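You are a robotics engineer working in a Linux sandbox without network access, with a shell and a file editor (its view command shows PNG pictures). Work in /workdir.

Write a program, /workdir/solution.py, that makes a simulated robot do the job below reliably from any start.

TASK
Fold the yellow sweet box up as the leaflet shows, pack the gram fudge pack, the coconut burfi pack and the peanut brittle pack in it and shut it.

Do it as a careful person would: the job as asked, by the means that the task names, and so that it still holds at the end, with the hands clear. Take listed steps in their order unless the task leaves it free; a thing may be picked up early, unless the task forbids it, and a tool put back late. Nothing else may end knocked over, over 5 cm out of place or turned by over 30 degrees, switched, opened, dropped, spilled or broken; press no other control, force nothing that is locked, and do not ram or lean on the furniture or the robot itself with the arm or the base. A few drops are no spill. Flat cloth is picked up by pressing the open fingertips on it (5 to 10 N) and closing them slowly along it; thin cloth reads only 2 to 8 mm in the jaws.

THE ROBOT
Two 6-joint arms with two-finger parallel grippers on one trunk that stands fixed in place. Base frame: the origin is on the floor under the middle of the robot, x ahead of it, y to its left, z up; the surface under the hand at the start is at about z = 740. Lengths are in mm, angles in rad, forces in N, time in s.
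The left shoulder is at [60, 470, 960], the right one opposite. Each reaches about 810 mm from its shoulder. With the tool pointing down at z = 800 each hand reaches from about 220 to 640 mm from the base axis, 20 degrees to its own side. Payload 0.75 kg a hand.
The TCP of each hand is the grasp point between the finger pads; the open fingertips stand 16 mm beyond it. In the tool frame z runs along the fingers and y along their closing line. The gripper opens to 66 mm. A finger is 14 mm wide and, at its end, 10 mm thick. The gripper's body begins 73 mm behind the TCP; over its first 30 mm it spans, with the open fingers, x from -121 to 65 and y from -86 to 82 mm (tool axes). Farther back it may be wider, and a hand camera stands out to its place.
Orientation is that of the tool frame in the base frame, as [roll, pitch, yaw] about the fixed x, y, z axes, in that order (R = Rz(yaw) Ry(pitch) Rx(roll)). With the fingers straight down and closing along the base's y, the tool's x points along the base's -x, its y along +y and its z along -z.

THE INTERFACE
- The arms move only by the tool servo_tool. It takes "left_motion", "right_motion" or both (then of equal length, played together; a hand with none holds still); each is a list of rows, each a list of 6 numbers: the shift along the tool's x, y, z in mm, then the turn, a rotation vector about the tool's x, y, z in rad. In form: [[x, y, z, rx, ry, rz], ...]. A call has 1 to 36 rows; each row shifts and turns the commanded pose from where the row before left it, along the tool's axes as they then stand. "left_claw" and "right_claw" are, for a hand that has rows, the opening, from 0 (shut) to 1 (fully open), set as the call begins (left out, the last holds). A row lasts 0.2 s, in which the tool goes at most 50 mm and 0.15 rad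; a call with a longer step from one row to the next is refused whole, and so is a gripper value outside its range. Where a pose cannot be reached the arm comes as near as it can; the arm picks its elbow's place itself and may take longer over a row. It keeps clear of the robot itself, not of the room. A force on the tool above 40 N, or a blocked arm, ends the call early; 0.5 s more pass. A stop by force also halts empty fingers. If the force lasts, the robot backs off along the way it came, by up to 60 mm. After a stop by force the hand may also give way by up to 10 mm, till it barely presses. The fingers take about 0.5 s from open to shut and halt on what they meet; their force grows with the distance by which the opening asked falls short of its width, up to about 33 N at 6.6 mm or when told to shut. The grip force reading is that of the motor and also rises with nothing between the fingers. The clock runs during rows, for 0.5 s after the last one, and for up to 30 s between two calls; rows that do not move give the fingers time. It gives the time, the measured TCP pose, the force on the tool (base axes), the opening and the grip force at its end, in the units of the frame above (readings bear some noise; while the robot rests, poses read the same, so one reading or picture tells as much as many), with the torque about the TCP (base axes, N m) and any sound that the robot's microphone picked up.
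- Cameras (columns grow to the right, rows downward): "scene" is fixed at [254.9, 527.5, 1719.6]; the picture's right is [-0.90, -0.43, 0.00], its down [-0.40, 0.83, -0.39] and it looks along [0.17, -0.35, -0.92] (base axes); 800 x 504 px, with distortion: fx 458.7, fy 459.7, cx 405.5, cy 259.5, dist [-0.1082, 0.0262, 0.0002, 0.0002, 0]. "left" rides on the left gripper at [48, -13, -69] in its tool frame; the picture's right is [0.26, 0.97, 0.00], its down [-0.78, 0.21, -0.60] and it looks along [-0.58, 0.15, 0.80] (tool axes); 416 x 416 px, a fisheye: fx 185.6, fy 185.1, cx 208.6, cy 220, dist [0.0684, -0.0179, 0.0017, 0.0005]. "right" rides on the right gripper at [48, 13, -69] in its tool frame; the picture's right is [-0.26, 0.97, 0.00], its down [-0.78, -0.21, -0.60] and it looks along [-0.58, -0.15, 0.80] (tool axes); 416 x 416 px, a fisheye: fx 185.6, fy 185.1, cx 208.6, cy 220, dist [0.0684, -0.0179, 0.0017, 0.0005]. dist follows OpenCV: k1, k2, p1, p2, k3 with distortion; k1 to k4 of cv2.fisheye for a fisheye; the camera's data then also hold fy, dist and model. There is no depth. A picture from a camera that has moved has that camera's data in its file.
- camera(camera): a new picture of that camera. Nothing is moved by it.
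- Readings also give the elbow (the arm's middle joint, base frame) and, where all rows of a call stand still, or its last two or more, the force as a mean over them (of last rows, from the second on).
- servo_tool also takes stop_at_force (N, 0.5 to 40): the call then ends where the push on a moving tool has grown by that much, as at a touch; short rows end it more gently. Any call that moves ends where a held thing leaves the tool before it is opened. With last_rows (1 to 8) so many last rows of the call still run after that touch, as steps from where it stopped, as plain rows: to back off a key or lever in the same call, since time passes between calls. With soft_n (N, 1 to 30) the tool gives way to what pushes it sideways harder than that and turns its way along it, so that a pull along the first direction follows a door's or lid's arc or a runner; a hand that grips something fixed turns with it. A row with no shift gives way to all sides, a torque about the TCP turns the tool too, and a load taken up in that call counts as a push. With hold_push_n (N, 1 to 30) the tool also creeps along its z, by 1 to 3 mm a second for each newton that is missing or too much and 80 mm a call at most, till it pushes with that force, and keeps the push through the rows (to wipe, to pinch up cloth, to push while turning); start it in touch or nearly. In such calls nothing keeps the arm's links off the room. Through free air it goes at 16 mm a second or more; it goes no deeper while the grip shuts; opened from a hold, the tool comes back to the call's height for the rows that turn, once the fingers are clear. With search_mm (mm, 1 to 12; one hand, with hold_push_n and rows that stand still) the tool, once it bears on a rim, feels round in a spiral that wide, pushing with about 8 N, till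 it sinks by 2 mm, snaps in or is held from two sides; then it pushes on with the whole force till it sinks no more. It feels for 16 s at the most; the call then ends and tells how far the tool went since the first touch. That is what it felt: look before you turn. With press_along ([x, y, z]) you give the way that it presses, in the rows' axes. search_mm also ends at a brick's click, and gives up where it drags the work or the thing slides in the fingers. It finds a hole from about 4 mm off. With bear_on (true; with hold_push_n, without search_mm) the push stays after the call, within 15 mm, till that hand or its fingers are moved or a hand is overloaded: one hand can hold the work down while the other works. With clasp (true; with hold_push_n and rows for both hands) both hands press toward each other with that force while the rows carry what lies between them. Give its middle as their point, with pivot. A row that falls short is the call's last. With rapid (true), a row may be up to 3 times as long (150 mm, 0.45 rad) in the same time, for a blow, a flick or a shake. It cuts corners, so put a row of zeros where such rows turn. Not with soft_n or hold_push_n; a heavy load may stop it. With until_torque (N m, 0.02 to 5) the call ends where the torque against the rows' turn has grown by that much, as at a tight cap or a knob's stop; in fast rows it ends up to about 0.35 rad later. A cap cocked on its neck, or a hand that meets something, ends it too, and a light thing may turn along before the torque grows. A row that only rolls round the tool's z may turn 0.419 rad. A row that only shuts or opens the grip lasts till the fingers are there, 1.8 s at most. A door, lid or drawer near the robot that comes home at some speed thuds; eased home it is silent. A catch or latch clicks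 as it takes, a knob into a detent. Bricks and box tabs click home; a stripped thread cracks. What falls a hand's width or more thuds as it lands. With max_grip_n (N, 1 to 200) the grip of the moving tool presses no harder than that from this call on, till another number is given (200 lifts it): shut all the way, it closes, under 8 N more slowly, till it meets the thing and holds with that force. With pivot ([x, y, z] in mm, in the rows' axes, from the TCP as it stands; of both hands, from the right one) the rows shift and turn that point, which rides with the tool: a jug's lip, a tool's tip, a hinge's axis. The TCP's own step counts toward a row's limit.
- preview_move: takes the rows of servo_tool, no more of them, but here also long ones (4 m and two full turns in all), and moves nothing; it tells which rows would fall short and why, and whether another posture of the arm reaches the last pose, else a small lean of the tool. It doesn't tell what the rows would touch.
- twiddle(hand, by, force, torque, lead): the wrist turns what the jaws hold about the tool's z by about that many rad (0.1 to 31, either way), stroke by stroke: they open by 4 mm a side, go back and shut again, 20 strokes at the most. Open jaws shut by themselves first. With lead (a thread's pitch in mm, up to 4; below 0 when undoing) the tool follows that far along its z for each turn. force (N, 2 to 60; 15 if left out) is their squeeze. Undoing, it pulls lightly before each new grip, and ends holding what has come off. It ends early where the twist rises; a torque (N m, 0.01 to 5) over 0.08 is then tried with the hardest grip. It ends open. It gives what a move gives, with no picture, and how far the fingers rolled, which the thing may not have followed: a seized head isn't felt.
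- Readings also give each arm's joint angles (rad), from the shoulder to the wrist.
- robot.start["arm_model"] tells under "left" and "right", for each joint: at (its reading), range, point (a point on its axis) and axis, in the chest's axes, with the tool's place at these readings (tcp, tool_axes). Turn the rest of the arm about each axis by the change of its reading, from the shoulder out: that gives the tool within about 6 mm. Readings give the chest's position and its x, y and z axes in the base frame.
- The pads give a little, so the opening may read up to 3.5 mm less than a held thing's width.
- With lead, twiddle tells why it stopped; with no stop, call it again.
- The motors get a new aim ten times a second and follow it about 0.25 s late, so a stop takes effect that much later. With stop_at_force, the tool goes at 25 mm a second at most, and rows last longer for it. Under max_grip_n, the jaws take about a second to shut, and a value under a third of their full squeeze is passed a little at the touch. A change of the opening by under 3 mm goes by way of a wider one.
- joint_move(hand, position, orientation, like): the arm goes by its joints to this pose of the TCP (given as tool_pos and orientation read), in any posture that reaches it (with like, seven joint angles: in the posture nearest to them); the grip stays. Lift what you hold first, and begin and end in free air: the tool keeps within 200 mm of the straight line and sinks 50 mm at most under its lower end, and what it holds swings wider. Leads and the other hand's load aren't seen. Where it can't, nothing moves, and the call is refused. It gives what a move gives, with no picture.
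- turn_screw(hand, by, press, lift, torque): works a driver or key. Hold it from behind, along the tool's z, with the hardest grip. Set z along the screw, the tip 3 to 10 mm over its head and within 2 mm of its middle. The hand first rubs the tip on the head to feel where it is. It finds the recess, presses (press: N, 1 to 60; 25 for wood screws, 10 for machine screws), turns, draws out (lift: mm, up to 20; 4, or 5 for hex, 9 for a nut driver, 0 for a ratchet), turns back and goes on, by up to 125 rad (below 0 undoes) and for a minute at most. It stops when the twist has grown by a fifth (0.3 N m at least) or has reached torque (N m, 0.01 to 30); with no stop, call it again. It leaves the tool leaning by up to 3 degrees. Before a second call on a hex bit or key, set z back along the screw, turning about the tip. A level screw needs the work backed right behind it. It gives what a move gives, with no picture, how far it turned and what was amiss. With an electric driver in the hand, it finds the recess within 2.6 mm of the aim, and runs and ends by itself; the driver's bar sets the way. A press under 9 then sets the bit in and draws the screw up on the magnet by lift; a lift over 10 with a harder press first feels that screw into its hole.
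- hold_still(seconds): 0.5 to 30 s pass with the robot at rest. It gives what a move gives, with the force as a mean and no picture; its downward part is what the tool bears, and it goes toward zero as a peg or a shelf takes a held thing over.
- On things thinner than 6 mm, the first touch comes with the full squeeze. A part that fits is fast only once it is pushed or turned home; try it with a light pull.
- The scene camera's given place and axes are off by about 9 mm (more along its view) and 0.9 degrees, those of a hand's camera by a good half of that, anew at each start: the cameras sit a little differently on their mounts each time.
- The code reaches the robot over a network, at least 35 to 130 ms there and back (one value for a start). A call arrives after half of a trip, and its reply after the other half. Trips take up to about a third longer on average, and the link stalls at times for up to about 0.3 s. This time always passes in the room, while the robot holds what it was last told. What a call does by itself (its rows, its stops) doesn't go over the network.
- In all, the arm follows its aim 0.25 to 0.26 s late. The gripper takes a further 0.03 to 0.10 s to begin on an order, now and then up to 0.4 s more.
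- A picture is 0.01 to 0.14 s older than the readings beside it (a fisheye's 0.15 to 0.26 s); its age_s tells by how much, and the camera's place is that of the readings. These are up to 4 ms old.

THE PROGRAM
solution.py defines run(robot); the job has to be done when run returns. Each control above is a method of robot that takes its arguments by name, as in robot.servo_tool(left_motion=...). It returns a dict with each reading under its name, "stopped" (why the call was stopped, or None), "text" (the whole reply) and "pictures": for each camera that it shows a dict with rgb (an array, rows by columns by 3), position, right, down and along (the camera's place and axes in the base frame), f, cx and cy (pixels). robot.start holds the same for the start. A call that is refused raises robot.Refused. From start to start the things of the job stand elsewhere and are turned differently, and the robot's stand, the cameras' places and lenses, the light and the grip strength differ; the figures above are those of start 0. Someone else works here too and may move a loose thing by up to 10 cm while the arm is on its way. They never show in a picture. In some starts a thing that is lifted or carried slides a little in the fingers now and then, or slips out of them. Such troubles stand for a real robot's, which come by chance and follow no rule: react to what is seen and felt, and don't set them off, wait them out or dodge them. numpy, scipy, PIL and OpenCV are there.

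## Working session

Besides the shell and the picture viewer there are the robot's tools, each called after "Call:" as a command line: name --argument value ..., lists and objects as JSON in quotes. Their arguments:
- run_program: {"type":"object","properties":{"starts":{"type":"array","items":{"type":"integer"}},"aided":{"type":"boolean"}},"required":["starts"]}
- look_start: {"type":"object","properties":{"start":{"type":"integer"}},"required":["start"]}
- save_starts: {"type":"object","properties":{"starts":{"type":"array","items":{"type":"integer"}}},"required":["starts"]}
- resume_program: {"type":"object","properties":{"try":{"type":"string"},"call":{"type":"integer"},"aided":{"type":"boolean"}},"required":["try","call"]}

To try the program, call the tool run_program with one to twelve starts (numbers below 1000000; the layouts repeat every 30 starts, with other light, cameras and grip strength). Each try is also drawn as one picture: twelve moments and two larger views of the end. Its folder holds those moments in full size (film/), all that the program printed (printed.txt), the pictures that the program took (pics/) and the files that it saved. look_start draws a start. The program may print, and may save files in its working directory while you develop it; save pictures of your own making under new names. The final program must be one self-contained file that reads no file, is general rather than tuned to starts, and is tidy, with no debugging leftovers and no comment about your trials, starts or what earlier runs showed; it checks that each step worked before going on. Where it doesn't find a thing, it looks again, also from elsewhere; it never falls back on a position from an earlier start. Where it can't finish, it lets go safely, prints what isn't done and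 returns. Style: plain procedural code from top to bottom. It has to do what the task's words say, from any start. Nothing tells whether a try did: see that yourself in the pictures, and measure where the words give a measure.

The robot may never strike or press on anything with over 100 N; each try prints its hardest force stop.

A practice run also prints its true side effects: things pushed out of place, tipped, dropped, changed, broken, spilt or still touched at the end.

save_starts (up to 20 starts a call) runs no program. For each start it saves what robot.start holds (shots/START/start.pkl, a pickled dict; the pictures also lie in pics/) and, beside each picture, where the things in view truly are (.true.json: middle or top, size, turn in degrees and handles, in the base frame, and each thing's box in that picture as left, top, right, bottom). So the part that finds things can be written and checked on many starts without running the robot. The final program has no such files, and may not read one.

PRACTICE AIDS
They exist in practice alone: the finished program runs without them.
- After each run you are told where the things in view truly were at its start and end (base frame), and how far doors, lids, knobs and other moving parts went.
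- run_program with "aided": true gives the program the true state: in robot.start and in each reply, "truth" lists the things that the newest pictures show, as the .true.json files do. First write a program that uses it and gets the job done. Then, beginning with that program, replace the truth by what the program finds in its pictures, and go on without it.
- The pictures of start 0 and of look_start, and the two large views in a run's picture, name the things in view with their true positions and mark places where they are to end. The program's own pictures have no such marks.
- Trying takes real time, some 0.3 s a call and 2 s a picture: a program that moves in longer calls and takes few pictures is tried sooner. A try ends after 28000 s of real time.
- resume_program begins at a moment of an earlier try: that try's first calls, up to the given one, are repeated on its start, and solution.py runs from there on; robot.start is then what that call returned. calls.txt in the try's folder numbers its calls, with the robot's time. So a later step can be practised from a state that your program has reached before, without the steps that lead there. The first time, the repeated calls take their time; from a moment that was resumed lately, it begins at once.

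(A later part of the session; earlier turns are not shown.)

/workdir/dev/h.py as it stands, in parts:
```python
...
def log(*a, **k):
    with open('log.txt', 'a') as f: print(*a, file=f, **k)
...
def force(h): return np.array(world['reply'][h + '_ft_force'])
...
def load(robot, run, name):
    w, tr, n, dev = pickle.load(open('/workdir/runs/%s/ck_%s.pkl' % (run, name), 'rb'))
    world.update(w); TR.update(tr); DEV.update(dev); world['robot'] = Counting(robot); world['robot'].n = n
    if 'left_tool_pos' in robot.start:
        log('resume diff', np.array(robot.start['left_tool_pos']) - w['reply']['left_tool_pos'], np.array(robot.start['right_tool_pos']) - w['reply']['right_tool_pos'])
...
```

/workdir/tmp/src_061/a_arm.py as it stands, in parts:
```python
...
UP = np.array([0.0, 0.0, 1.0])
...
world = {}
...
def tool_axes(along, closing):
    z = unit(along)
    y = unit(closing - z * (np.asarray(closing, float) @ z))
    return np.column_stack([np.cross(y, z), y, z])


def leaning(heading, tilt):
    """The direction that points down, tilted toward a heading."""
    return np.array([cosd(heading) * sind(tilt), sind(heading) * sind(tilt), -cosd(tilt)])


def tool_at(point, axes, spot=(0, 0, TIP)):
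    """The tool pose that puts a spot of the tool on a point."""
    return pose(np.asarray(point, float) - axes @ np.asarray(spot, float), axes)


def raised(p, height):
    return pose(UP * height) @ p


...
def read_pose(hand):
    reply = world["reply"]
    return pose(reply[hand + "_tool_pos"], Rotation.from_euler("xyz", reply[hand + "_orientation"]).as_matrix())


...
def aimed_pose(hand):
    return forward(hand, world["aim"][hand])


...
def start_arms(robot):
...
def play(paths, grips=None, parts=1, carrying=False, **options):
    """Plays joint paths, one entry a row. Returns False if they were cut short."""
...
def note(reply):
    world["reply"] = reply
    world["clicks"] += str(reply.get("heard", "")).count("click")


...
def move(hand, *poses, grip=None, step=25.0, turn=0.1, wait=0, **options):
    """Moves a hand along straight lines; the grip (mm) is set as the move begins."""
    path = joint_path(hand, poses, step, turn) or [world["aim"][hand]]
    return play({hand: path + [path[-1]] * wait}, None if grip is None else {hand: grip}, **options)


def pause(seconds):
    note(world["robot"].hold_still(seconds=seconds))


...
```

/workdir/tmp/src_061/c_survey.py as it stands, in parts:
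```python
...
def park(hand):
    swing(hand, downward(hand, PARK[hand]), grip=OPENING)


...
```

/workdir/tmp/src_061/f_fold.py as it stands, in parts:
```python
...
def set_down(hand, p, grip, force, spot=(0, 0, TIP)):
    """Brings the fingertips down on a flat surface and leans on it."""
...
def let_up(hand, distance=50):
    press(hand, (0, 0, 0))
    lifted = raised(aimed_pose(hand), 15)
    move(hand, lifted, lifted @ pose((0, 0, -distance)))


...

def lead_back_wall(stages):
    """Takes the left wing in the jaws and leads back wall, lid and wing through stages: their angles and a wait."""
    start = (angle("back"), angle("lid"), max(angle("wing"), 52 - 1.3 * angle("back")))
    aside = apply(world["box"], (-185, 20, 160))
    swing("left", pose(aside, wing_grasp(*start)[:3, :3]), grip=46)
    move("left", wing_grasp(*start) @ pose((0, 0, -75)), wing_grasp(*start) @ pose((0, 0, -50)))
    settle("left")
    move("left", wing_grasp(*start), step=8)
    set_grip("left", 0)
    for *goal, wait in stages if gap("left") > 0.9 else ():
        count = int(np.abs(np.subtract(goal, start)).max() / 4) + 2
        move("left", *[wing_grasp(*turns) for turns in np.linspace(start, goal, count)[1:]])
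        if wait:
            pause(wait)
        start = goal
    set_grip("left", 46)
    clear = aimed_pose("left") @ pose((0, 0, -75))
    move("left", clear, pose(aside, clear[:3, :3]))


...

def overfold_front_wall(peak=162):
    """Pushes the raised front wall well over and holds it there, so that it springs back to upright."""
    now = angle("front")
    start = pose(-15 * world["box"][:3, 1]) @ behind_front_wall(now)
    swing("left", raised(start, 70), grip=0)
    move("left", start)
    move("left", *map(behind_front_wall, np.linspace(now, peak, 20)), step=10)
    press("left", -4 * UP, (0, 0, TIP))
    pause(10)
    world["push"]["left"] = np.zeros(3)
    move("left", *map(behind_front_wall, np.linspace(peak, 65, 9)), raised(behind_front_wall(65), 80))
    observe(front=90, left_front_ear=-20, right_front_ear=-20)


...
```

```bash
cd /workdir && python3 - <<'E'
import pickle
for n in ('05','06','11','14','15','17','18','27'):
    w,tr,c,dev=pickle.load(open(f'runs/061_start10/ck_{n}.pkl','rb'))
    r=w['reply']
    print(n,c,{k:v for k,v in r.items() if 'stop' in k})
print(r['text'][:1500]); print([k for k in r])
E
cat runs/061_start10/printed.txt | tail -5; awk 'NR>=446 && NR<=456' runs/061_start10/calls.txt
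```

```text
05 159 {'stopped': None}
06 198 {'stopped': None, 'stops so far': '1, the hardest at 40 N'}
11 386 {'stopped': None, 'stops so far': '6, the hardest at 40 N'}
14 447 {'stopped': None, 'stops so far': '6, the hardest at 40 N'}
15 462 {'stopped': None, 'stops so far': '7, the hardest at 40 N'}
17 510 {'stopped': None, 'stops so far': '7, the hardest at 40 N'}
18 524 {'stopped': None, 'stops so far': '7, the hardest at 40 N'}
27 703 {'stopped': None, 'stops so far': '7, the hardest at 40 N'}
time: 1196.6
left_tool_pos: [406.5, 474.7, 970.1]
left_orientation: [-2.876, -0.021, -1.92]
left_ft_force: [9.8, 2.2, 0.7]
left_moment: [-0.06, 0.2, -0.05]
left_finger_gap: 65.9
left_grasp_force: 0.1
left_joint angles: [-0.089, -0.138, 0.0, 2.058, 0.155, 0.993, 1.066]
left_elbow: [77.3, 472.3, 1265.3]
right_tool_pos: [364.8, 155.1, 765.2]
right_orientation: [3.124, 0.721, -2.027]
right_ft_force: [0.4, -0.1, 22.7]
right_moment: [-0.04, -0.09, -0.01]
right_finger_gap: 65.9
right_grasp_force: 0.0
right_joint angles: [1.112, 1.091, 0.0, 0.93, 0.051, 0.4, -0.049]
right_elbow: [190.1, -210.6, 1043.5]
left joints allow a turn about the tool's z of: [4.014, -1.92]
chest position: [-0.1, -0.1, 960.1]
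chest axes: [[1.0, 0.0, 0.0003], [0.0, 1.0, 0.0001], [-0.0003, -0.0001, 1.0]]
stops so far: 7, the hardest at 40 N
['stopped', 'text', 'time', 'left_tool_pos', 'left_orientation', 'left_ft_force', 'left_moment', 'left_finger_gap', 'left_grasp_force', 'left_joint angles', 'left_elbow', 'right_tool_pos', 'right_orientation', 'right_ft_force', 'right_moment', 'right_finger_gap', 'right_grasp_force', 'right_joint angles', 'right_elbow', "left joints allow a turn about the tool's z of", 'chest position', 'chest axes', 'stops so far', 'truth']
Not done: folding the box, packing it, shutting it, because a side could not be lifted.
446 689.3 s camera
447 692.6 s servo_tool
448 697.1 s servo_tool
449 698.3 s servo_tool
450 703.4 s servo_tool
451 705.2 s servo_tool
452 706.4 s servo_tool
453 717.0 s hold_still
454 720.2 s servo_tool
455 722.0 s servo_tool
456 723.0 s servo_tool
```

```bash
cd /workdir && for s in 0 3 8 10 16 18 21 25; do echo "== $s"; grep -E " l raise_walls>move_box>slide_toward>(pin>set_down>press|slide) " runs/061_start$s/trace.txt | sed -E 's/  */ /g; s/\[ /[/g; s/ \]/]/g; s/ [a-z_>]*>([a-z_]*) / \1 /' | awk '{ if ($3=="press" || $4>6) print }' | sed -E 's/ g [0-9.-]+ .*\| box/ box/; s/tilt 0//' | cut -c1-130 | head -7; done
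```

```text
== 0
78 l press 4 tip [-2.4 193.3 2.4] miss [-2.4 3.1 0.8] F [0.5 10.4 13.4] box [346, 309, 741] yaw -107 
81 l slide 12 tip [-72.3 170. 2.8] miss [-8.2 -0.2 0.4] F [1.1 12.6 -0.8] box [341, 316, 741] yaw -91 
173 l press 4 tip [-199.7 11. 2.5] miss [0.3 1. 0.9] F [-0.1 -2.7 14.] box [339, 308, 741] yaw -91 
176 l slide 13 tip [-210. 95.9 2.4] miss [-2.6 -2. -0.1] F [1.2 -11.8 13.6] box [428, 317, 741] yaw -88 
204 l press 4 tip [-199.8 9.6 2.5] miss [0.1 -0.4 0.9] F [1.4 1.5 15.5] box [429, 317, 741] yaw -88 
== 3
76 l press 4 tip [-0.4 190.6 2.7] miss [-0.4 0.5 1.1] F [-0.1 0.8 15.1] box [331, 343, 741] yaw -124 
98 l press 4 tip [0.7 190.5 2.5] miss [0.7 0.4 0.9] F [-0.2 1.5 16.] box [331, 344, 741] yaw -120 
124 l press 4 tip [0.4 190.8 2.5] miss [0.5 0.7 0.9] F [0.4 2. 16.] box [323, 309, 741] yaw -123 
127 l slide 11 tip [-70.8 172.2 3.] miss [-6.1 -1.2 0.4] F [1.4 12.8 1.2] box [325, 320, 741] yaw -108 
153 l press 4 tip [0.3 191.1 2.4] miss [0.3 1. 0.8] F [1.7 9.3 15.6] box [323, 318, 741] yaw -108 
156 l slide 10 tip [-66.7 174.3 2.8] miss [-6.7 -0.8 0.5] F [3.1 12.7 0.9] box [326, 325, 741] yaw -95 
182 l press 4 tip [0.9 191.5 2.8] miss [0.9 1.5 1.2] F [-1.2 -3.5 13.] box [326, 322, 741] yaw -95 
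== 8
80 l press 4 tip [0.6 190.8 2.6] miss [0.7 0.7 1.] F [2.8 8.3 13.9] box [369, 271, 741] yaw -95 
173 l press 4 tip [-199.4 9.5 2.2] miss [0.7 -0.4 0.6] F [-0.7 1.5 21.6] box [342, 249, 741] yaw -89 
176 l slide 13 tip [-202.3 99.1 2.3] miss [-1.1 -2. 0.1] F [-1. -12.2 13.7] box [431, 255, 741] yaw -88 
252 l press 4 tip [-199.7 10.2 2.5] miss [0.4 0.1 0.9] F [-0. 1.5 13.6] box [461, 248, 741] yaw -96 
== 10
79 l press 4 tip [-0.9 190.1 2.5] miss [-0.9 0. 0.9] F [1.3 2.9 11.8] box [264, 290, 741] yaw -77 
82 l slide 12 tip [-45.6 250.8 2.4] miss [-5.6 -0.1 -0.1] F [-1.9 -12. 11.] box [303, 365, 741] yaw -84 
173 l press 4 tip [-199.8 7.7 2.2] miss [0.2 -2.3 0.6] F [0.6 0.2 29.7] box [302, 357, 741] yaw -85 
176 l slide 20 tip [-198.9 20.8 3.1] miss [-19.2 -229.5 0.8] F [-0.6 5.3 0.2] box [312, 358, 741] yaw -86 
177 l slide 11 tip [-163.9 324.1 3.9] miss [-7.1 -47.5 1.3] F [0.2 -16.3 3.] box [316, 358, 741] yaw -88 
212 l press 4 tip [-199.1 7.5 2.1] miss [0.9 -2.4 0.5] F [-0.6 -4.8 36.] box [311, 359, 741] yaw -86 
215 l slide 19 tip [-199.1 21.4 2.7] miss [-15.5 -216.1 0.6] F [0.2 3.4 3.4] box [321, 360, 741] yaw -87 
== 16
80 l press 4 tip [-0.2 191.5 1.8] miss [-0.2 1.5 0.2] F [3.1 5.3 10.6] box [414, 270, 741] yaw -85 
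83 l slide 11 tip [-25.8 114.5 2.1] miss [1.1 -0.7 0.3] F [6.2 13.8 2.] box [349, 297, 741] yaw -88 
110 l press 4 tip [0.1 189.4 2.1] miss [0.1 -0.6 0.5] F [1. 5.4 12.5] box [350, 297, 741] yaw -88 
207 l press 4 tip [-199.5 6. 1.9] miss [0.5 -3.8 0.3] F [0.9 0.1 31.8] box [336, 293, 741] yaw -88 
210 l slide 13 tip [-202.2 106.7 1.9] miss [-1.3 -5.8 -0.] F [-0.7 -15.8 21.1] box [430, 302, 741] yaw -88 
348 l press 4 tip [-199.4 11.2 2.1] miss [0.7 1. 0.5] F [-1.2 4.9 14.8] box [449, 296, 741] yaw -93 
== 18
80 l press 4 tip [-1.1 190.5 1.7] miss [-1. 0.4 0.1] F [7.2 8.7 11.8] box [457, 287, 741] yaw -57 
83 l slide 13 tip [15. 106.6 2.] miss [3.5 -5.5 0.2] F [9.6 12. -0.6] box [384, 297, 741] yaw -76 
109 l press 4 tip [0.5 188.7 1.8] miss [0.6 -1.3 0.2] F [1.1 4.9 13.9] box [384, 299, 741] yaw -76 
112 l slide 7 tip [22.6 133.9 2.1] miss [5.3 -6.3 0.3] F [4.6 12.8 1.6] box [341, 307, 741] yaw -86 
206 l press 4 tip [-201.9 10.4 1.8] miss [-1.9 0.3 0.2] F [-3.2 0.3 19.] box [345, 308, 741] yaw -87 
209 l slide 12 tip [-199.6 97.9 2.] miss [-0.4 -2.6 0.1] F [-0.9 -13.9 15.4] box [425, 310, 741] yaw -86 
237 l press 4 tip [-199.4 11.4 2.] miss [0.6 1.3 0.4] F [0.3 -2.9 16.3] box [427, 310, 741] yaw -87 
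== 21
71 l press 4 tip [-0.1 190.5 2.8] miss [-0.1 0.4 1.2] F [-1.5 -0.5 18.4] box [284, 322, 741] yaw -106 
99 l press 4 tip [-0.1 192.1 2.9] miss [-0.2 2. 1.3] F [1.8 7.6 13.1] box [310, 318, 741] yaw -106 
102 l slide 11 tip [-69.1 180.5 3.] miss [-7.4 -1. 0.1] F [2.7 13.3 0.4] box [316, 324, 741] yaw -91 
193 l press 4 tip [-199.6 8.8 2.5] miss [0.4 -1.3 0.9] F [1.1 1.9 24.4] box [314, 315, 741] yaw -91 
196 l slide 16 tip [-206. 117.6 2.5] miss [-2. -3.7 0.] F [-1.1 -12.7 15.4] box [425, 321, 741] yaw -88 
224 l press 4 tip [-200.9 12. 2.8] miss [-0.8 1.9 1.2] F [-1. 5.3 13.1] box [427, 321, 741] yaw -88 
== 25
79 l press 4 tip [0. 189.8 2.5] miss [0. -0.3 0.9] F [-0. 10.7 14.6] box [369, 336, 741] yaw -116 
82 l slide 17 tip [-75.5 146.4 2.7] miss [-8.1 -4.3 0.2] F [-0.5 12.9 0.8] box [353, 334, 742] yaw -93 
106 l press 4 tip [0.4 189.5 2.2] miss [0.4 -0.5 0.6] F [-2.3 -11.5 17.7] box [353, 331, 741] yaw -93 
198 l press 4 tip [-200. 10.4 2.] miss [-0. 0.5 0.4] F [-0.3 -1.4 21.5] box [342, 319, 741] yaw -89 
201 l slide 13 tip [-202.1 105.6 2.] miss [-0.3 -2.1 0.] F [-1. -13.5 14.4] box [435, 325, 741] yaw -88 
```

```bash
cd /workdir && for s in 0 3 8 10 16 18 21 25; do echo "== $s"; grep -E " l raise_walls>overfold_front_wall" runs/061_start$s/trace.txt | grep -v observe| sed -E 's/  */ /g; s/\[ /[/g; s/ \]/]/g; s/ [a-z_>]*>([a-z_]*) / \1 /; s/overfold_front_wall/ofw/' | awk '{ if ($3=="press" || ($3=="ofw" && $4>6)) print }' | sed -E 's/ g [0-9.-]+ (f=[0-9]+)? .*\| box/ \1 box/; s/tilt 0//' | cut -c1-130 | head -3; done; echo; for s in 0 3 8 10 16 18 21 25; do echo "== $s"; grep -E " l raise_walls>overfold_back_wall>lead_back_wall " runs/061_start$s/trace.txt | sed -E 's/  */ /g; s/\[ /[/g; s/ \]/]/g; s/ [a-z_>]*>([a-z_]*) / \1 /; s/lead_back_wall//' | sed -E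 's/tip.*F /F /; s/ g [0-9.-]+ (b=[0-9]+)? .*/ \1/' | sed -n 6,8p | tr '\n' ' '; echo; done
```

```text
== 0
259 l ofw 21 tip [62.4 -24.4 26.4] miss [2.4 1.3 12.] F [-9.7 -20.1 27.7] f=145 box [455, 310, 741] yaw -92 
260 l press 3 tip [62.7 -23. 24.3] miss [2.5 2.7 9.9] F [-0.4 -2.4 22.8] f=148 box [455, 310, 741] yaw -92 
262 l ofw 13 tip [60.3 -101.9 128.8] miss [0.3 -0.5 -0.4] F [-0.3 -0.7 -5.8] f=91 box [455, 310, 741] yaw -92 
== 3
363 l ofw 21 tip [58.6 -22.6 28.1] miss [-1.3 3.1 13.7] F [-10.8 -19.2 26.5] f=146 box [457, 324, 741] yaw -91 
364 l press 3 tip [58.9 -21.5 26.4] miss [-1.1 4.2 12.] F [-3.8 -4.9 21.2] f=149 box [457, 324, 741] yaw -91 
366 l ofw 13 tip [59.5 -100.4 129.8] miss [-0.6 1.1 0.6] F [0.1 0.5 -6.6] f=91 box [457, 324, 741] yaw -91 
== 8
228 l ofw 29 tip [61.9 -23.9 28.2] miss [1.8 1.8 13.8] F [-9.4 -15.8 21.1] f=143 box [462, 248, 741] yaw -95 
229 l press 3 tip [62.1 -22.4 26.4] miss [1.9 3.3 11.9] F [-2.6 -4.1 18.4] f=147 box [462, 248, 741] yaw -95 
231 l ofw 13 tip [58.9 -102.1 129.7] miss [-1.1 -0.8 0.5] F [-0.5 1.3 -7.] f=89 box [462, 248, 741] yaw -95 
== 10
450 l ofw 21 tip [56.2 -26.8 25.9] miss [-3.6 -1. 11.5] F [-1.2 -0.9 2.5] f=141 box [466, 359, 741] yaw -114 
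452 l press 3 tip [57. -29.1 24.7] miss [0.7 -2.2 -1.1] F [-0.4 1. 9.3] f=140 box [466, 359, 741] yaw -114 
454 l ofw 13 tip [61.4 -103.9 127.5] miss [1.3 -2.4 -1.7] F [-0.6 -0.8 -7.4] f=81 box [466, 359, 741] yaw -114 
== 16
321 l ofw 21 tip [65.5 -24.6 26.8] miss [5.4 1.1 12.4] F [-11.5 -19.8 22.4] f=144 box [450, 296, 741] yaw -93 
322 l press 3 tip [65.6 -23.6 25.3] miss [5.4 2.1 10.9] F [0.3 -1.1 19.3] f=147 box [450, 296, 741] yaw -93 
324 l ofw 13 tip [63.5 -103.7 129.3] miss [3.4 -2.3 0.] F [-1.7 -0.4 -5.8] f=90 box [449, 296, 741] yaw -93 
== 18
293 l ofw 21 tip [63.3 -22.5 28.4] miss [3.3 3.2 14.] F [-11.8 -17.8 25.7] f=146 box [444, 304, 741] yaw -90 
294 l press 3 tip [63.1 -21.3 26.8] miss [3.1 4.3 12.3] F [-3. -4.5 19.8] f=149 box [444, 304, 741] yaw -90 
296 l ofw 13 tip [62.6 -102.4 130.6] miss [2.7 -1.1 1.3] F [-0.6 -0.9 -6.] f=91 box [444, 304, 741] yaw -90 
== 21
278 l ofw 21 tip [63.4 -23.3 28.3] miss [3.4 2.4 13.8] F [-9.6 -17.4 26.9] f=146 box [453, 308, 741] yaw -91 
279 l press 3 tip [63.3 -22.3 26.8] miss [3.2 3.4 12.3] F [-4.7 -5.3 21.6] f=149 box [453, 308, 741] yaw -91 
281 l ofw 13 tip [62.5 -102. 128.1] miss [2.7 -0.4 -1.1] F [-0.5 1.2 -7.] f=92 box [453, 308, 741] yaw -91 
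== 25
250 l ofw 21 tip [57.1 -23.3 26.1] miss [-2.9 2.5 11.7] F [-11.4 -20.7 30.3] f=147 box [452, 320, 741] yaw -92 
251 l press 3 tip [57.3 -22.5 24.5] miss [-2.7 3.2 10.1] F [-6.5 -10.4 23.] f=150 box [453, 320, 741] yaw -92 
253 l ofw 13 tip [57.6 -102.3 126.8] miss [-2.3 -0.8 -2.5] F [-0.5 -0. -7.3] f=93 box [452, 320, 741] yaw -92 

== 0
140 l  4 F [-7.1 1.3 19.1] g 1.6 lid=-26 lbe=-6 lw=-38 rbe=-6 | box [337, 308, 742] yaw -91 tilt 1 142 l  2 F [-7.4 -0.4 22.7] g 1.7 lid=-29 lbe=-19 lw=-41 rbe=-19 | box [337, 308, 742] yaw -91 tilt 0 144 l  2 F [-9.7 -2. 28.1] g 1.7 lid=-32 lbe=-35 lw=-42 rbe=-35 | box [337, 308, 742] yaw -91 tilt 0 
== 3
246 l  4 F [-7.5 1.4 21.3] g 2.0 lid=-29 lbe=-8 lw=-38 ro=-3 rbe=-7 | box [314, 321, 743] yaw -89 tilt 1 248 l  2 F [-8.1 2.1 22.5] g 2.5 lid=-33 lbe=-23 lw=-40 ro=-4 rbe=-23 | box [314, 321, 743] yaw -89 tilt 1 250 l  2 F [-7.8 1.4 20.7] g 2.7 lid=-38 lbe=-45 lw=-42 ro=-6 rbe=-45 | box [314, 321, 744] yaw -89 tilt 2 
== 8
142 l  4 F [-6.5 -6.4 17.6] g 1.9 lid=-25 lbe=-6 lw=-38 rbe=-5 | box [339, 250, 742] yaw -88 tilt 0 144 l  2 F [-8.9 -0.5 22.] g 1.9 lid=-28 lbe=-18 lw=-40 rbe=-18 | box [340, 249, 741] yaw -89 tilt 0 146 l  2 F [-10.9 -1.9 27.3] g 1.9 lid=-30 lbe=-33 lw=-41 rbe=-33 | box [340, 249, 741] yaw -89 tilt 0 
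== 10
142 l  4 F [-11.4 0.3 22.2] g 2.1 lid=-28 lbe=-10 lw=-37 rbe=-10 | box [301, 357, 741] yaw -84 tilt 0 144 l  2 F [-11.9 0.9 24.7] g 2.0 lid=-32 lbe=-26 lw=-40 rbe=-26 | box [301, 357, 741] yaw -84 tilt 0 146 l  2 F [-10.5 -0. 23.] g 1.8 lid=-37 lbe=-51 lw=-42 rbe=-51 | box [301, 357, 741] yaw -84 tilt 0 
== 16
174 l  4 F [-6.9 -2.4 17.4] g 1.6 lid=-25 lbe=-6 lw=-38 rbe=-6 | box [333, 293, 741] yaw -87 tilt 0 176 l  2 F [-10.2 1.9 21.5] g 1.6 lid=-27 lbe=-19 lw=-41 rbe=-19 | box [334, 293, 741] yaw -87 tilt 0 178 l  2 F [-10.6 -0.6 27.2] g 1.7 lid=-30 lbe=-34 lw=-42 rbe=-34 | box [334, 293, 741] yaw -87 tilt 0 
== 18
173 l  4 F [-7.1 -4.7 22.9] g 1.8 lid=-27 lbe=-8 lw=-38 rbe=-8 | box [341, 304, 742] yaw -87 tilt 1 175 l  2 F [-8.4 -2.3 24.6] g 1.8 lid=-30 lbe=-24 lw=-41 rbe=-24 | box [342, 304, 742] yaw -87 tilt 1 177 l  2 F [-9.3 -4. 26.9] g 1.8 lid=-35 lbe=-49 lw=-42 rbe=-49 | box [343, 304, 742] yaw -87 tilt 0 
== 21
162 l  4 F [-8.5 -3.2 25.1] g 1.7 lid=-28 lbe=-9 lw=-37 rbe=-8 | box [311, 315, 742] yaw -91 tilt 0 164 l  2 F [-10.3 -2.7 27.7] g 1.7 lid=-32 lbe=-26 lw=-40 rbe=-26 | box [311, 315, 741] yaw -91 tilt 0 166 l  2 F [-9.8 -0.2 22.] g 1.7 lid=-37 lbe=-55 lw=-42 rbe=-55 | box [312, 315, 741] yaw -91 tilt 0 
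== 25
170 l  4 F [-8.1 2.1 20.9] g 1.6 lid=-26 lbe=-7 lw=-38 rbe=-7 | box [341, 319, 742] yaw -89 tilt 0 172 l  2 F [-7.5 2.1 24.1] g 1.8 lid=-30 lbe=-22 lw=-41 rbe=-22 | box [341, 319, 742] yaw -89 tilt 0 174 l  2 F [-7.9 0.6 25.4] g 1.6 lid=-34 lbe=-42 lw=-42 rbe=-42 | box [341, 319, 742] yaw -89 tilt 0 
```

```bash
cd /workdir && cat > dev/e60.py <<'E'

def run(robot):
    start_arms(robot)
    seen = set()
    def show(tag):
        r = world['reply']
        odd = [l for l in r['text'].split('\n') if not re.match(r'(time|left_|right_|chest|left joints|right joints|truth)', l)]
        log(tag, r['time'], 'L', force('left'), (read_pose('left') - aimed_pose('left'))[:3, 3], 'R', force('right'), (read_pose('right') - aimed_pose('right'))[:3, 3], r['stopped'], odd)
    park('left'); park('right')
    set_down('right', tool_at((330, -200, 740), tool_axes(leaning(45, 20), leaning(135, 90))), 0, 15)
    show('right')
    for trial, inc in enumerate((5, 9)):
        p = tool_at((330, 560, 742), tool_axes(-UP, (-1, 0, 0)))
        set_down('left', p, 0, 15)
        show('left')
        f = 15
        for i in range(9):
            f += inc
            world['push']['left'] = -f * UP
            play({'left': [world['aim']['left']]})
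            show('f%d' % f)
            if force('left')[2] < 12 or world['reply']['stopped']: break
        pause(1); show('pause')
        let_up('left', 80); show('up')
        q = world['command']['left']
        t0 = world['reply']['time']
        try:
            note(robot.joint_move(hand='left', position=q[:3, 3].tolist(), orientation=Rotation.from_matrix(q[:3, :3]).as_euler('xyz').tolist(), like=list(world['reply']['left_joint angles'])))
        except robot.Refused as e: log('refused', e)
        show('jm')
        move('left', raised(aimed_pose('left'), 30)); show('after')
        move('left', raised(aimed_pose('left'), -30)); show('after')
        play({'right': [world['aim']['right']]}); show('r')
    let_up('right', 60); show('r up')
E
./b dev/e60.py
```

```text
(no output)
```

Call:
run_program --starts '[0]' --aided true

```text
start 0: the program crashed; ended at 8 s after 3 calls; force stops 0; side effects: none; picture: runs/062_start0/film.png
truly, at the start (base frame, mm): yellow sweet box middle [347.0, 310.0, 741.0], turned -107.0 degrees; gram fudge pack middle [419.0, -28.0, 753.0], turned -109.0 degrees; yellow sweet box inside top [351.0, 309.0, 742.0], turned -107.0 degrees; coconut burfi pack middle [489.0, -54.0, 753.0], turned -114.0 degrees; peanut brittle pack middle [559.0, -81.0, 753.0], turned -110.0 degrees; yellow sweet box back wall middle [440.0, 282.0, 741.0], turned to -0.0 degrees (shut 90.0, open 0.0); yellow sweet box front wall middle [254.0, 338.0, 741.0], turned to 0.0 degrees (shut 90.0, open 0.0); yellow sweet box left outer wall middle [385.0, 438.0, 741.0], turned to -0.0 degrees (shut 90.0, open 0.0); yellow sweet box left back ear middle [474.0, 399.0, 741.0], turned to 0.0 degrees (shut 90.0, open 0.0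); yellow sweet box left front ear middle [290.0, 454.0, 741.0], turned to -0.0 degrees (shut 90.0, open 0.0); yellow sweet box left wall top middle [397.0, 476.0, 741.0], turned to 0.0 degrees (shut 90.0, open 0.0); yellow sweet box right outer wall middle [309.0, 182.0, 741.0], turned to 0.0 degrees (shut 90.0, open 0.0); yellow sweet box right back ear middle [404.0, 166.0, 741.0], turned to 0.0 degrees (shut 90.0, open 0.0); yellow sweet box right front ear middle [220.0, 221.0, 741.0], turned to -0.0 degrees (shut 90.0, open 0.0); yellow sweet box left inner wall middle [408.0, 512.0, 741.0], turned to 0.0 degrees (shut 90.0, open 0.0); yellow sweet box lid middle [532.0, 255.0, 741.0], turned to -0.0 degrees (shut 90.0, open 0.0)
truly, at the end (base frame, mm): yellow sweet box middle [347.0, 310.0, 741.0], turned -107.0 degrees; gram fudge pack middle [419.0, -28.0, 753.0], turned -109.0 degrees; yellow sweet box inside top [351.0, 309.0, 742.0], turned -107.0 degrees; coconut burfi pack middle [489.0, -54.0, 753.0], turned -114.0 degrees; peanut brittle pack middle [559.0, -81.0, 753.0], turned -110.0 degrees; small steel tray middle [489.0, -54.0, 744.0], turned -111.0 degrees; yellow sweet box left front ear middle [290.0, 454.0, 741.0], turned to -0.0 degrees (shut 90.0, open 0.0); yellow sweet box left inner wall middle [408.0, 512.0, 741.0], turned to 0.0 degrees (shut 90.0, open 0.0); orange t-shirt middle [339.0, 862.0, 778.0]; yellow sweet box left wall top middle [397.0, 476.0, 741.0], turned to 0.0 degrees (shut 90.0, open 0.0); yellow sweet box right inner wall middle [286.0, 108.0, 741.0], turned to 0.0 degrees (shut 90.0, open 0.0); yellow sweet box left outer wall middle [385.0, 438.0, 741.0], turned to -0.0 degrees (shut 90.0, open 0.0); yellow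 sweet box right wall top middle [297.0, 145.0, 741.0], turned to 0.0 degrees (shut 90.0, open 0.0); blue plastic basin middle [445.0, 857.0, 765.0], turned -90.0 degrees; yellow sweet box front wall middle [254.0, 338.0, 741.0], turned to 0.0 degrees (shut 90.0, open 0.0); yellow sweet box right back ear middle [404.0, 166.0, 741.0], turned to 0.0 degrees (shut 90.0, open 0.0)
truly, parts that move: yellow sweet box back wall turns from 90 (shut) to 0 (open) degrees: -0 at the start, -0 to -0 on the way, -0 at the end; yellow sweet box front wall turns from 90 (shut) to 0 (open) degrees: 0 at the start, 0 to 0 on the way, 0 at the end; yellow sweet box left outer wall turns from 90 (shut) to 0 (open) degrees: -0 at the start, -0 to -0 on the way, -0 at the end; yellow sweet box left back ear turns from 90 (shut) to 0 (open) degrees: 0 at the start, 0 to 0 on the way, 0 at the end; yellow sweet box left front ear turns from 90 (shut) to 0 (open) degrees: -0 at the start, -0 to -0 on the way, -0 at the end; yellow sweet box left wall top turns from 90 (shut) to 0 (open) degrees: 0 at the start, 0 to 0 on the way, 0 at the end; yellow sweet box right outer wall turns from 90 (shut) to 0 (open) degrees: 0 at the start, 0 to 0 on the way, 0 at the end; yellow sweet box right back ear turns from 90 (shut) to 0 (open) degrees: 0 at the start, 0 to 0 on the way, 0 at the end
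Traceback (most recent call last):
  File "solution.py", line 2025, in run
    set_down('right', tool_at((330, -200, 740), tool_axes(leaning(45, 20), leaning(135, 90))), 0, 15)
    ~~~~~~~~^^^^^^^^^^^^^^^^^^^^^^^^^^^^^^^^^^^^^^^^^^^^^^^^^^^^^^^^^^^^^^^^^^^^^^^^^^^^^^^^^^^^^^^^^
  File "solution.py", line 1103, in set_down
    move(hand, raised(p, 6))
    ~~~~^^^^^^^^^^^^^^^^^^^^
  File "solution.py", line 303, in move
    path = joint_path(hand, poses, step, turn) or [world["aim"][hand]]
           ~~~~~~~~~~^^^^^^^^^^^^^^^^^^^^^^^^^
  File "solution.py", line 231, in joint_path
    raise Trouble(f"the {hand} arm cannot reach where it is needed")
<run_path>.Trouble: the right arm cannot reach where it is needed
```

```bash
cd /workdir && sed -i "s/set_down('right', tool_at((330, -200, 740), tool_axes(leaning(45, 20), leaning(135, 90))), 0, 15)/set_down('right', pressing_pose('right', np.array([330, 80, 741.])), 0, 15)/" dev/e60.py && ./b dev/e60.py
```

```text
(no output)
```

Call:
run_program --starts '[0]' --aided true

```text
start 0: the program ran to its end; ended at 61 s after 50 calls; force stops 2, the hardest at 49 N; side effects: none; picture: runs/063_start0/film.png
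truly, at the start (base frame, mm): yellow sweet box middle [347.0, 310.0, 741.0], turned -107.0 degrees; gram fudge pack middle [419.0, -28.0, 753.0], turned -109.0 degrees; yellow sweet box inside top [351.0, 309.0, 742.0], turned -107.0 degrees; coconut burfi pack middle [489.0, -54.0, 753.0], turned -114.0 degrees; peanut brittle pack middle [559.0, -81.0, 753.0], turned -110.0 degrees; yellow sweet box back wall middle [440.0, 282.0, 741.0], turned to -0.0 degrees (shut 90.0, open 0.0); yellow sweet box front wall middle [254.0, 338.0, 741.0], turned to 0.0 degrees (shut 90.0, open 0.0); yellow sweet box left outer wall middle [385.0, 438.0, 741.0], turned to -0.0 degrees (shut 90.0, open 0.0); yellow sweet box left back ear middle [474.0, 399.0, 741.0], turned to 0.0 degrees (shut 90.0, open 0.0); yellow sweet box left front ear middle [290.0, 454.0, 741.0], turned to -0.0 degrees (shut 90.0, open 0.0); yellow sweet box left wall top middle [397.0, 476.0, 741.0], turned to 0.0 degrees (shut 90.0, open 0.0); yellow sweet box right outer wall middle [309.0, 182.0, 741.0], turned to 0.0 degrees (shut 90.0, open 0.0); yellow sweet box right back ear middle [404.0, 166.0, 741.0], turned to 0.0 degrees (shut 90.0, open 0.0); yellow sweet box right front ear middle [220.0, 221.0, 741.0], turned to -0.0 degrees (shut 90.0, open 0.0); yellow sweet box left inner wall middle [408.0, 512.0, 741.0], turned to 0.0 degrees (shut 90.0, open 0.0); yellow sweet box lid middle [532.0, 255.0, 741.0], turned to -0.0 degrees (shut 90.0, open 0.0)
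truly, at the end (base frame, mm): yellow sweet box middle [344.0, 303.0, 741.0], turned -107.0 degrees; gram fudge pack middle [419.0, -28.0, 753.0], turned -109.0 degrees; yellow sweet box inside top [347.0, 302.0, 743.0], turned -107.0 degrees; coconut burfi pack middle [489.0, -54.0, 753.0], turned -114.0 degrees; peanut brittle pack middle [559.0, -81.0, 753.0], turned -110.0 degrees; yellow sweet box right inner wall middle [283.0, 101.0, 741.0], turned to 0.2 degrees (shut 90.0, open 0.0); yellow sweet box right wall top middle [294.0, 138.0, 741.0], turned to -0.3 degrees (shut 90.0, open 0.0); yellow sweet box left inner wall middle [404.0, 505.0, 741.0], turned to -0.0 degrees (shut 90.0, open 0.0); yellow sweet box left wall top middle [393.0, 468.0, 741.0], turned to -0.0 degrees (shut 90.0, open 0.0); yellow sweet box right outer wall middle [305.0, 175.0, 741.0], turned to 0.0 degrees (shut 90.0, open 0.0); yellow sweet box left front ear middle [287.0, 447.0, 741.0], turned to 0.0 degrees (shut 90.0, open 0.0); yellow sweet box right back ear middle [401.0, 159.0, 741.0], turned to 0.0 degrees (shut 90.0, open 0.0); yellow sweet box left outer wall middle [382.0, 431.0, 741.0], turned to 0.0 degrees (shut 90.0, open 0.0); yellow sweet box right lid wing middle [497.0, 137.0, 741.0], turned to -0.0 degrees (shut 90.0, open 0.0); small steel tray middle [489.0, -54.0, 744.0], turned -111.0 degrees; yellow sweet box right front ear middle [217.0, 214.0, 741.0], turned to -0.0 degrees (shut 90.0, open 0.0)
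truly, parts that move: yellow sweet box back wall turns from 90 (shut) to 0 (open) degrees: -0 at the start, -0 to 0.2 on the way, 0.2 at the end; yellow sweet box front wall turns from 90 (shut) to 0 (open) degrees: 0 at the start, 0 to 0 on the way, -0 at the end; yellow sweet box left outer wall turns from 90 (shut) to 0 (open) degrees: -0 at the start, -0 to -0 on the way, 0 at the end; yellow sweet box left back ear turns from 90 (shut) to 0 (open) degrees: 0 at the start, 0 to 0 on the way, 0 at the end; yellow sweet box left front ear turns from 90 (shut) to 0 (open) degrees: -0 at the start, -0 to -0 on the way, 0 at the end; yellow sweet box left wall top turns from 90 (shut) to 0 (open) degrees: 0 at the start, 0 to 0 on the way, -0 at the end; yellow sweet box right outer wall turns from 90 (shut) to 0 (open) degrees: 0 at the start, 0 to 0 on the way, 0 at the end; yellow sweet box right back ear turns from 90 (shut) to 0 (open) degrees: 0 at the start, 0 to 0 on the way, 0 at the end
```

```bash
cd /workdir; cut -c1-330 runs/063_start0/log.txt
```

```text
right 14.3 L [4.  2.  0.1] [ 0.5 -2.4 -2. ] R [ 7.5 14.5 15.8] [-2.  -2.  -2.1] None []
left 23.5 L [ 5.1  1.3 21.9] [-4.5 -1.2 -2.4] R [ 5.   9.7 15.5] [-2.8 -3.8 -2.2] None []
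f20 24.3 L [ 4.7  1.3 23.2] [-4.5 -1.2 -2.5] R [ 5.4 10.9 17.1] [-2.8 -3.9 -2.2] None []
f25 25.1 L [ 4.7  1.9 26.5] [-4.5 -1.2 -2.5] R [ 5.1 10.1 16.1] [-2.9 -4.  -2.2] None []
f30 25.9 L [ 5.7  1.5 30.3] [-4.2 -1.2 -2.5] R [ 5.4 10.5 16.2] [-2.9 -4.  -2.2] None []
f35 26.7 L [ 7.5  2.4 36.2] [-4.1 -1.2 -2.6] R [ 4.2 10.1 16.1] [-2.9 -4.1 -2.3] None []
f40 29.8 L [-2.8 -1.8  8.1] [ 0.3 -0.1  0. ] R [ 2.6  4.6 15.5] [-4.  -5.7 -2.2] None ['stops so far: 1, the hardest at 49 N']
pause 31.4 L [-3.1 -1.4  7.2] [ 0.4 -0.1  0. ] R [ 3.6  7.  16.1] [-4.  -5.9 -2.2] None ['stops so far: 1, the hardest at 49 N']
up 34.0 L [ 0.4  0.5 -6.3] [ 3.   0.6 -1.4] R [ 2.8  7.1 15.8] [-4.2 -6.1 -2.1] None ['stops so far: 1, the hardest at 49 N']
jm 34.8 L [ 6.   2.6 -4.2] [ 2.2 -0.2 -0.4] R [ 3.7  7.1 15.2] [-4.2 -6.1 -2.1] None ['stops so far: 1, the hardest at 49 N']
after 35.8 L [-0.4  0.1 -6.6] [-1.4 -1.2 -4.2] R [ 2.9  6.9 15.5] [-4.2 -6.2 -2.1] None ['stops so far: 1, the hardest at 49 N']
after 36.9 L [0.8 0.7 3.7] [-2.7 -0.7 -6.2] R [ 3.2  7.2 15.7] [-4.2 -6.2 -2.1] None ['stops so far: 1, the hardest at 49 N']
r 37.7 L [ 1.1 -0.4  4.1] [-2.7 -0.6 -6.9] R [ 3.7  7.2 15.6] [-4.2 -6.4 -2. ] None ['stops so far: 1, the hardest at 49 N']
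left 45.1 L [ 8.1  1.3 16.4] [-1.7  0.8 -2.1] R [ 3.   6.3 14.9] [-4.3 -6.6 -2. ] None ['stops so far: 1, the hardest at 49 N']
f24 45.9 L [ 8.2  0.3 23.1] [-1.7  1.  -2.3] R [ 3.1  6.6 14.7] [-4.3 -6.7 -2.1] None ['stops so far: 1, the hardest at 49 N']
f33 46.7 L [ 5.6 -1.7 26.5] [-1.7  1.  -2.3] R [ 3.2  6.7 15.7] [-4.3 -6.7 -2.1] None ['stops so far: 1, the hardest at 49 N']
f42 47.5 L [12.6  0.2 33.3] [-1.7  1.  -2.4] R [ 3.3  6.1 15.5] [-4.3 -6.7 -2.1] None ['stops so far: 1, the hardest at 49 N']
f51 50.5 L [ 0.3 -1.7  7.3] [ 0.  -0.1  0.1] R [-0.1  1.1 16.3] [-4.4 -6.9 -2.2] None ['stops so far: 2, the hardest at 49 N']
pause 52.1 L [-0.1  0.   6.1] [ 0.  -0.1  0.1] R [ 0.3  2.3 15.5] [-4.4 -7.1 -2.1] None ['stops so far: 2, the hardest at 49 N']
up 54.7 L [-0.6  0.3 -7. ] [-1.2 -0.8 -2.6] R [ 1.5  2.  15.7] [-4.5 -7.3 -2.1] None ['stops so far: 2, the hardest at 49 N']
jm 55.5 L [-2.8  0.2 -4. ] [-1.3 -0.9 -0.5] R [ 0.8  2.7 16.3] [-4.5 -7.3 -2.1] None ['stops so far: 2, the hardest at 49 N']
after 56.5 L [-0.3  0.4 -5.9] [-2.  -1.2 -5.7] R [ 1.3  2.9 16.6] [-4.5 -7.3 -2.1] None ['stops so far: 2, the hardest at 49 N']
after 57.5 L [ 1.9 -1.   4.9] [-3.  -0.6 -7.7] R [ 1.2  2.7 15.6] [-4.5 -7.3 -2.1] None ['stops so far: 2, the hardest at 49 N']
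r 58.3 L [ 0.7 -0.1  5.4] [-2.9 -0.4 -8.7] R [ 1.7  3.2 16.3] [-4.5 -7.4 -2.1] None ['stops so far: 2, the hardest at 49 N']
r up 61.4 L [ 0.1 -0.6  3.9] [-3.9 -0.4 -9.4] R [ 6.6 13.1 -4. ] [-0.9  0.1 -1.9] None ['stops so far: 2, the hardest at 49 N']
```

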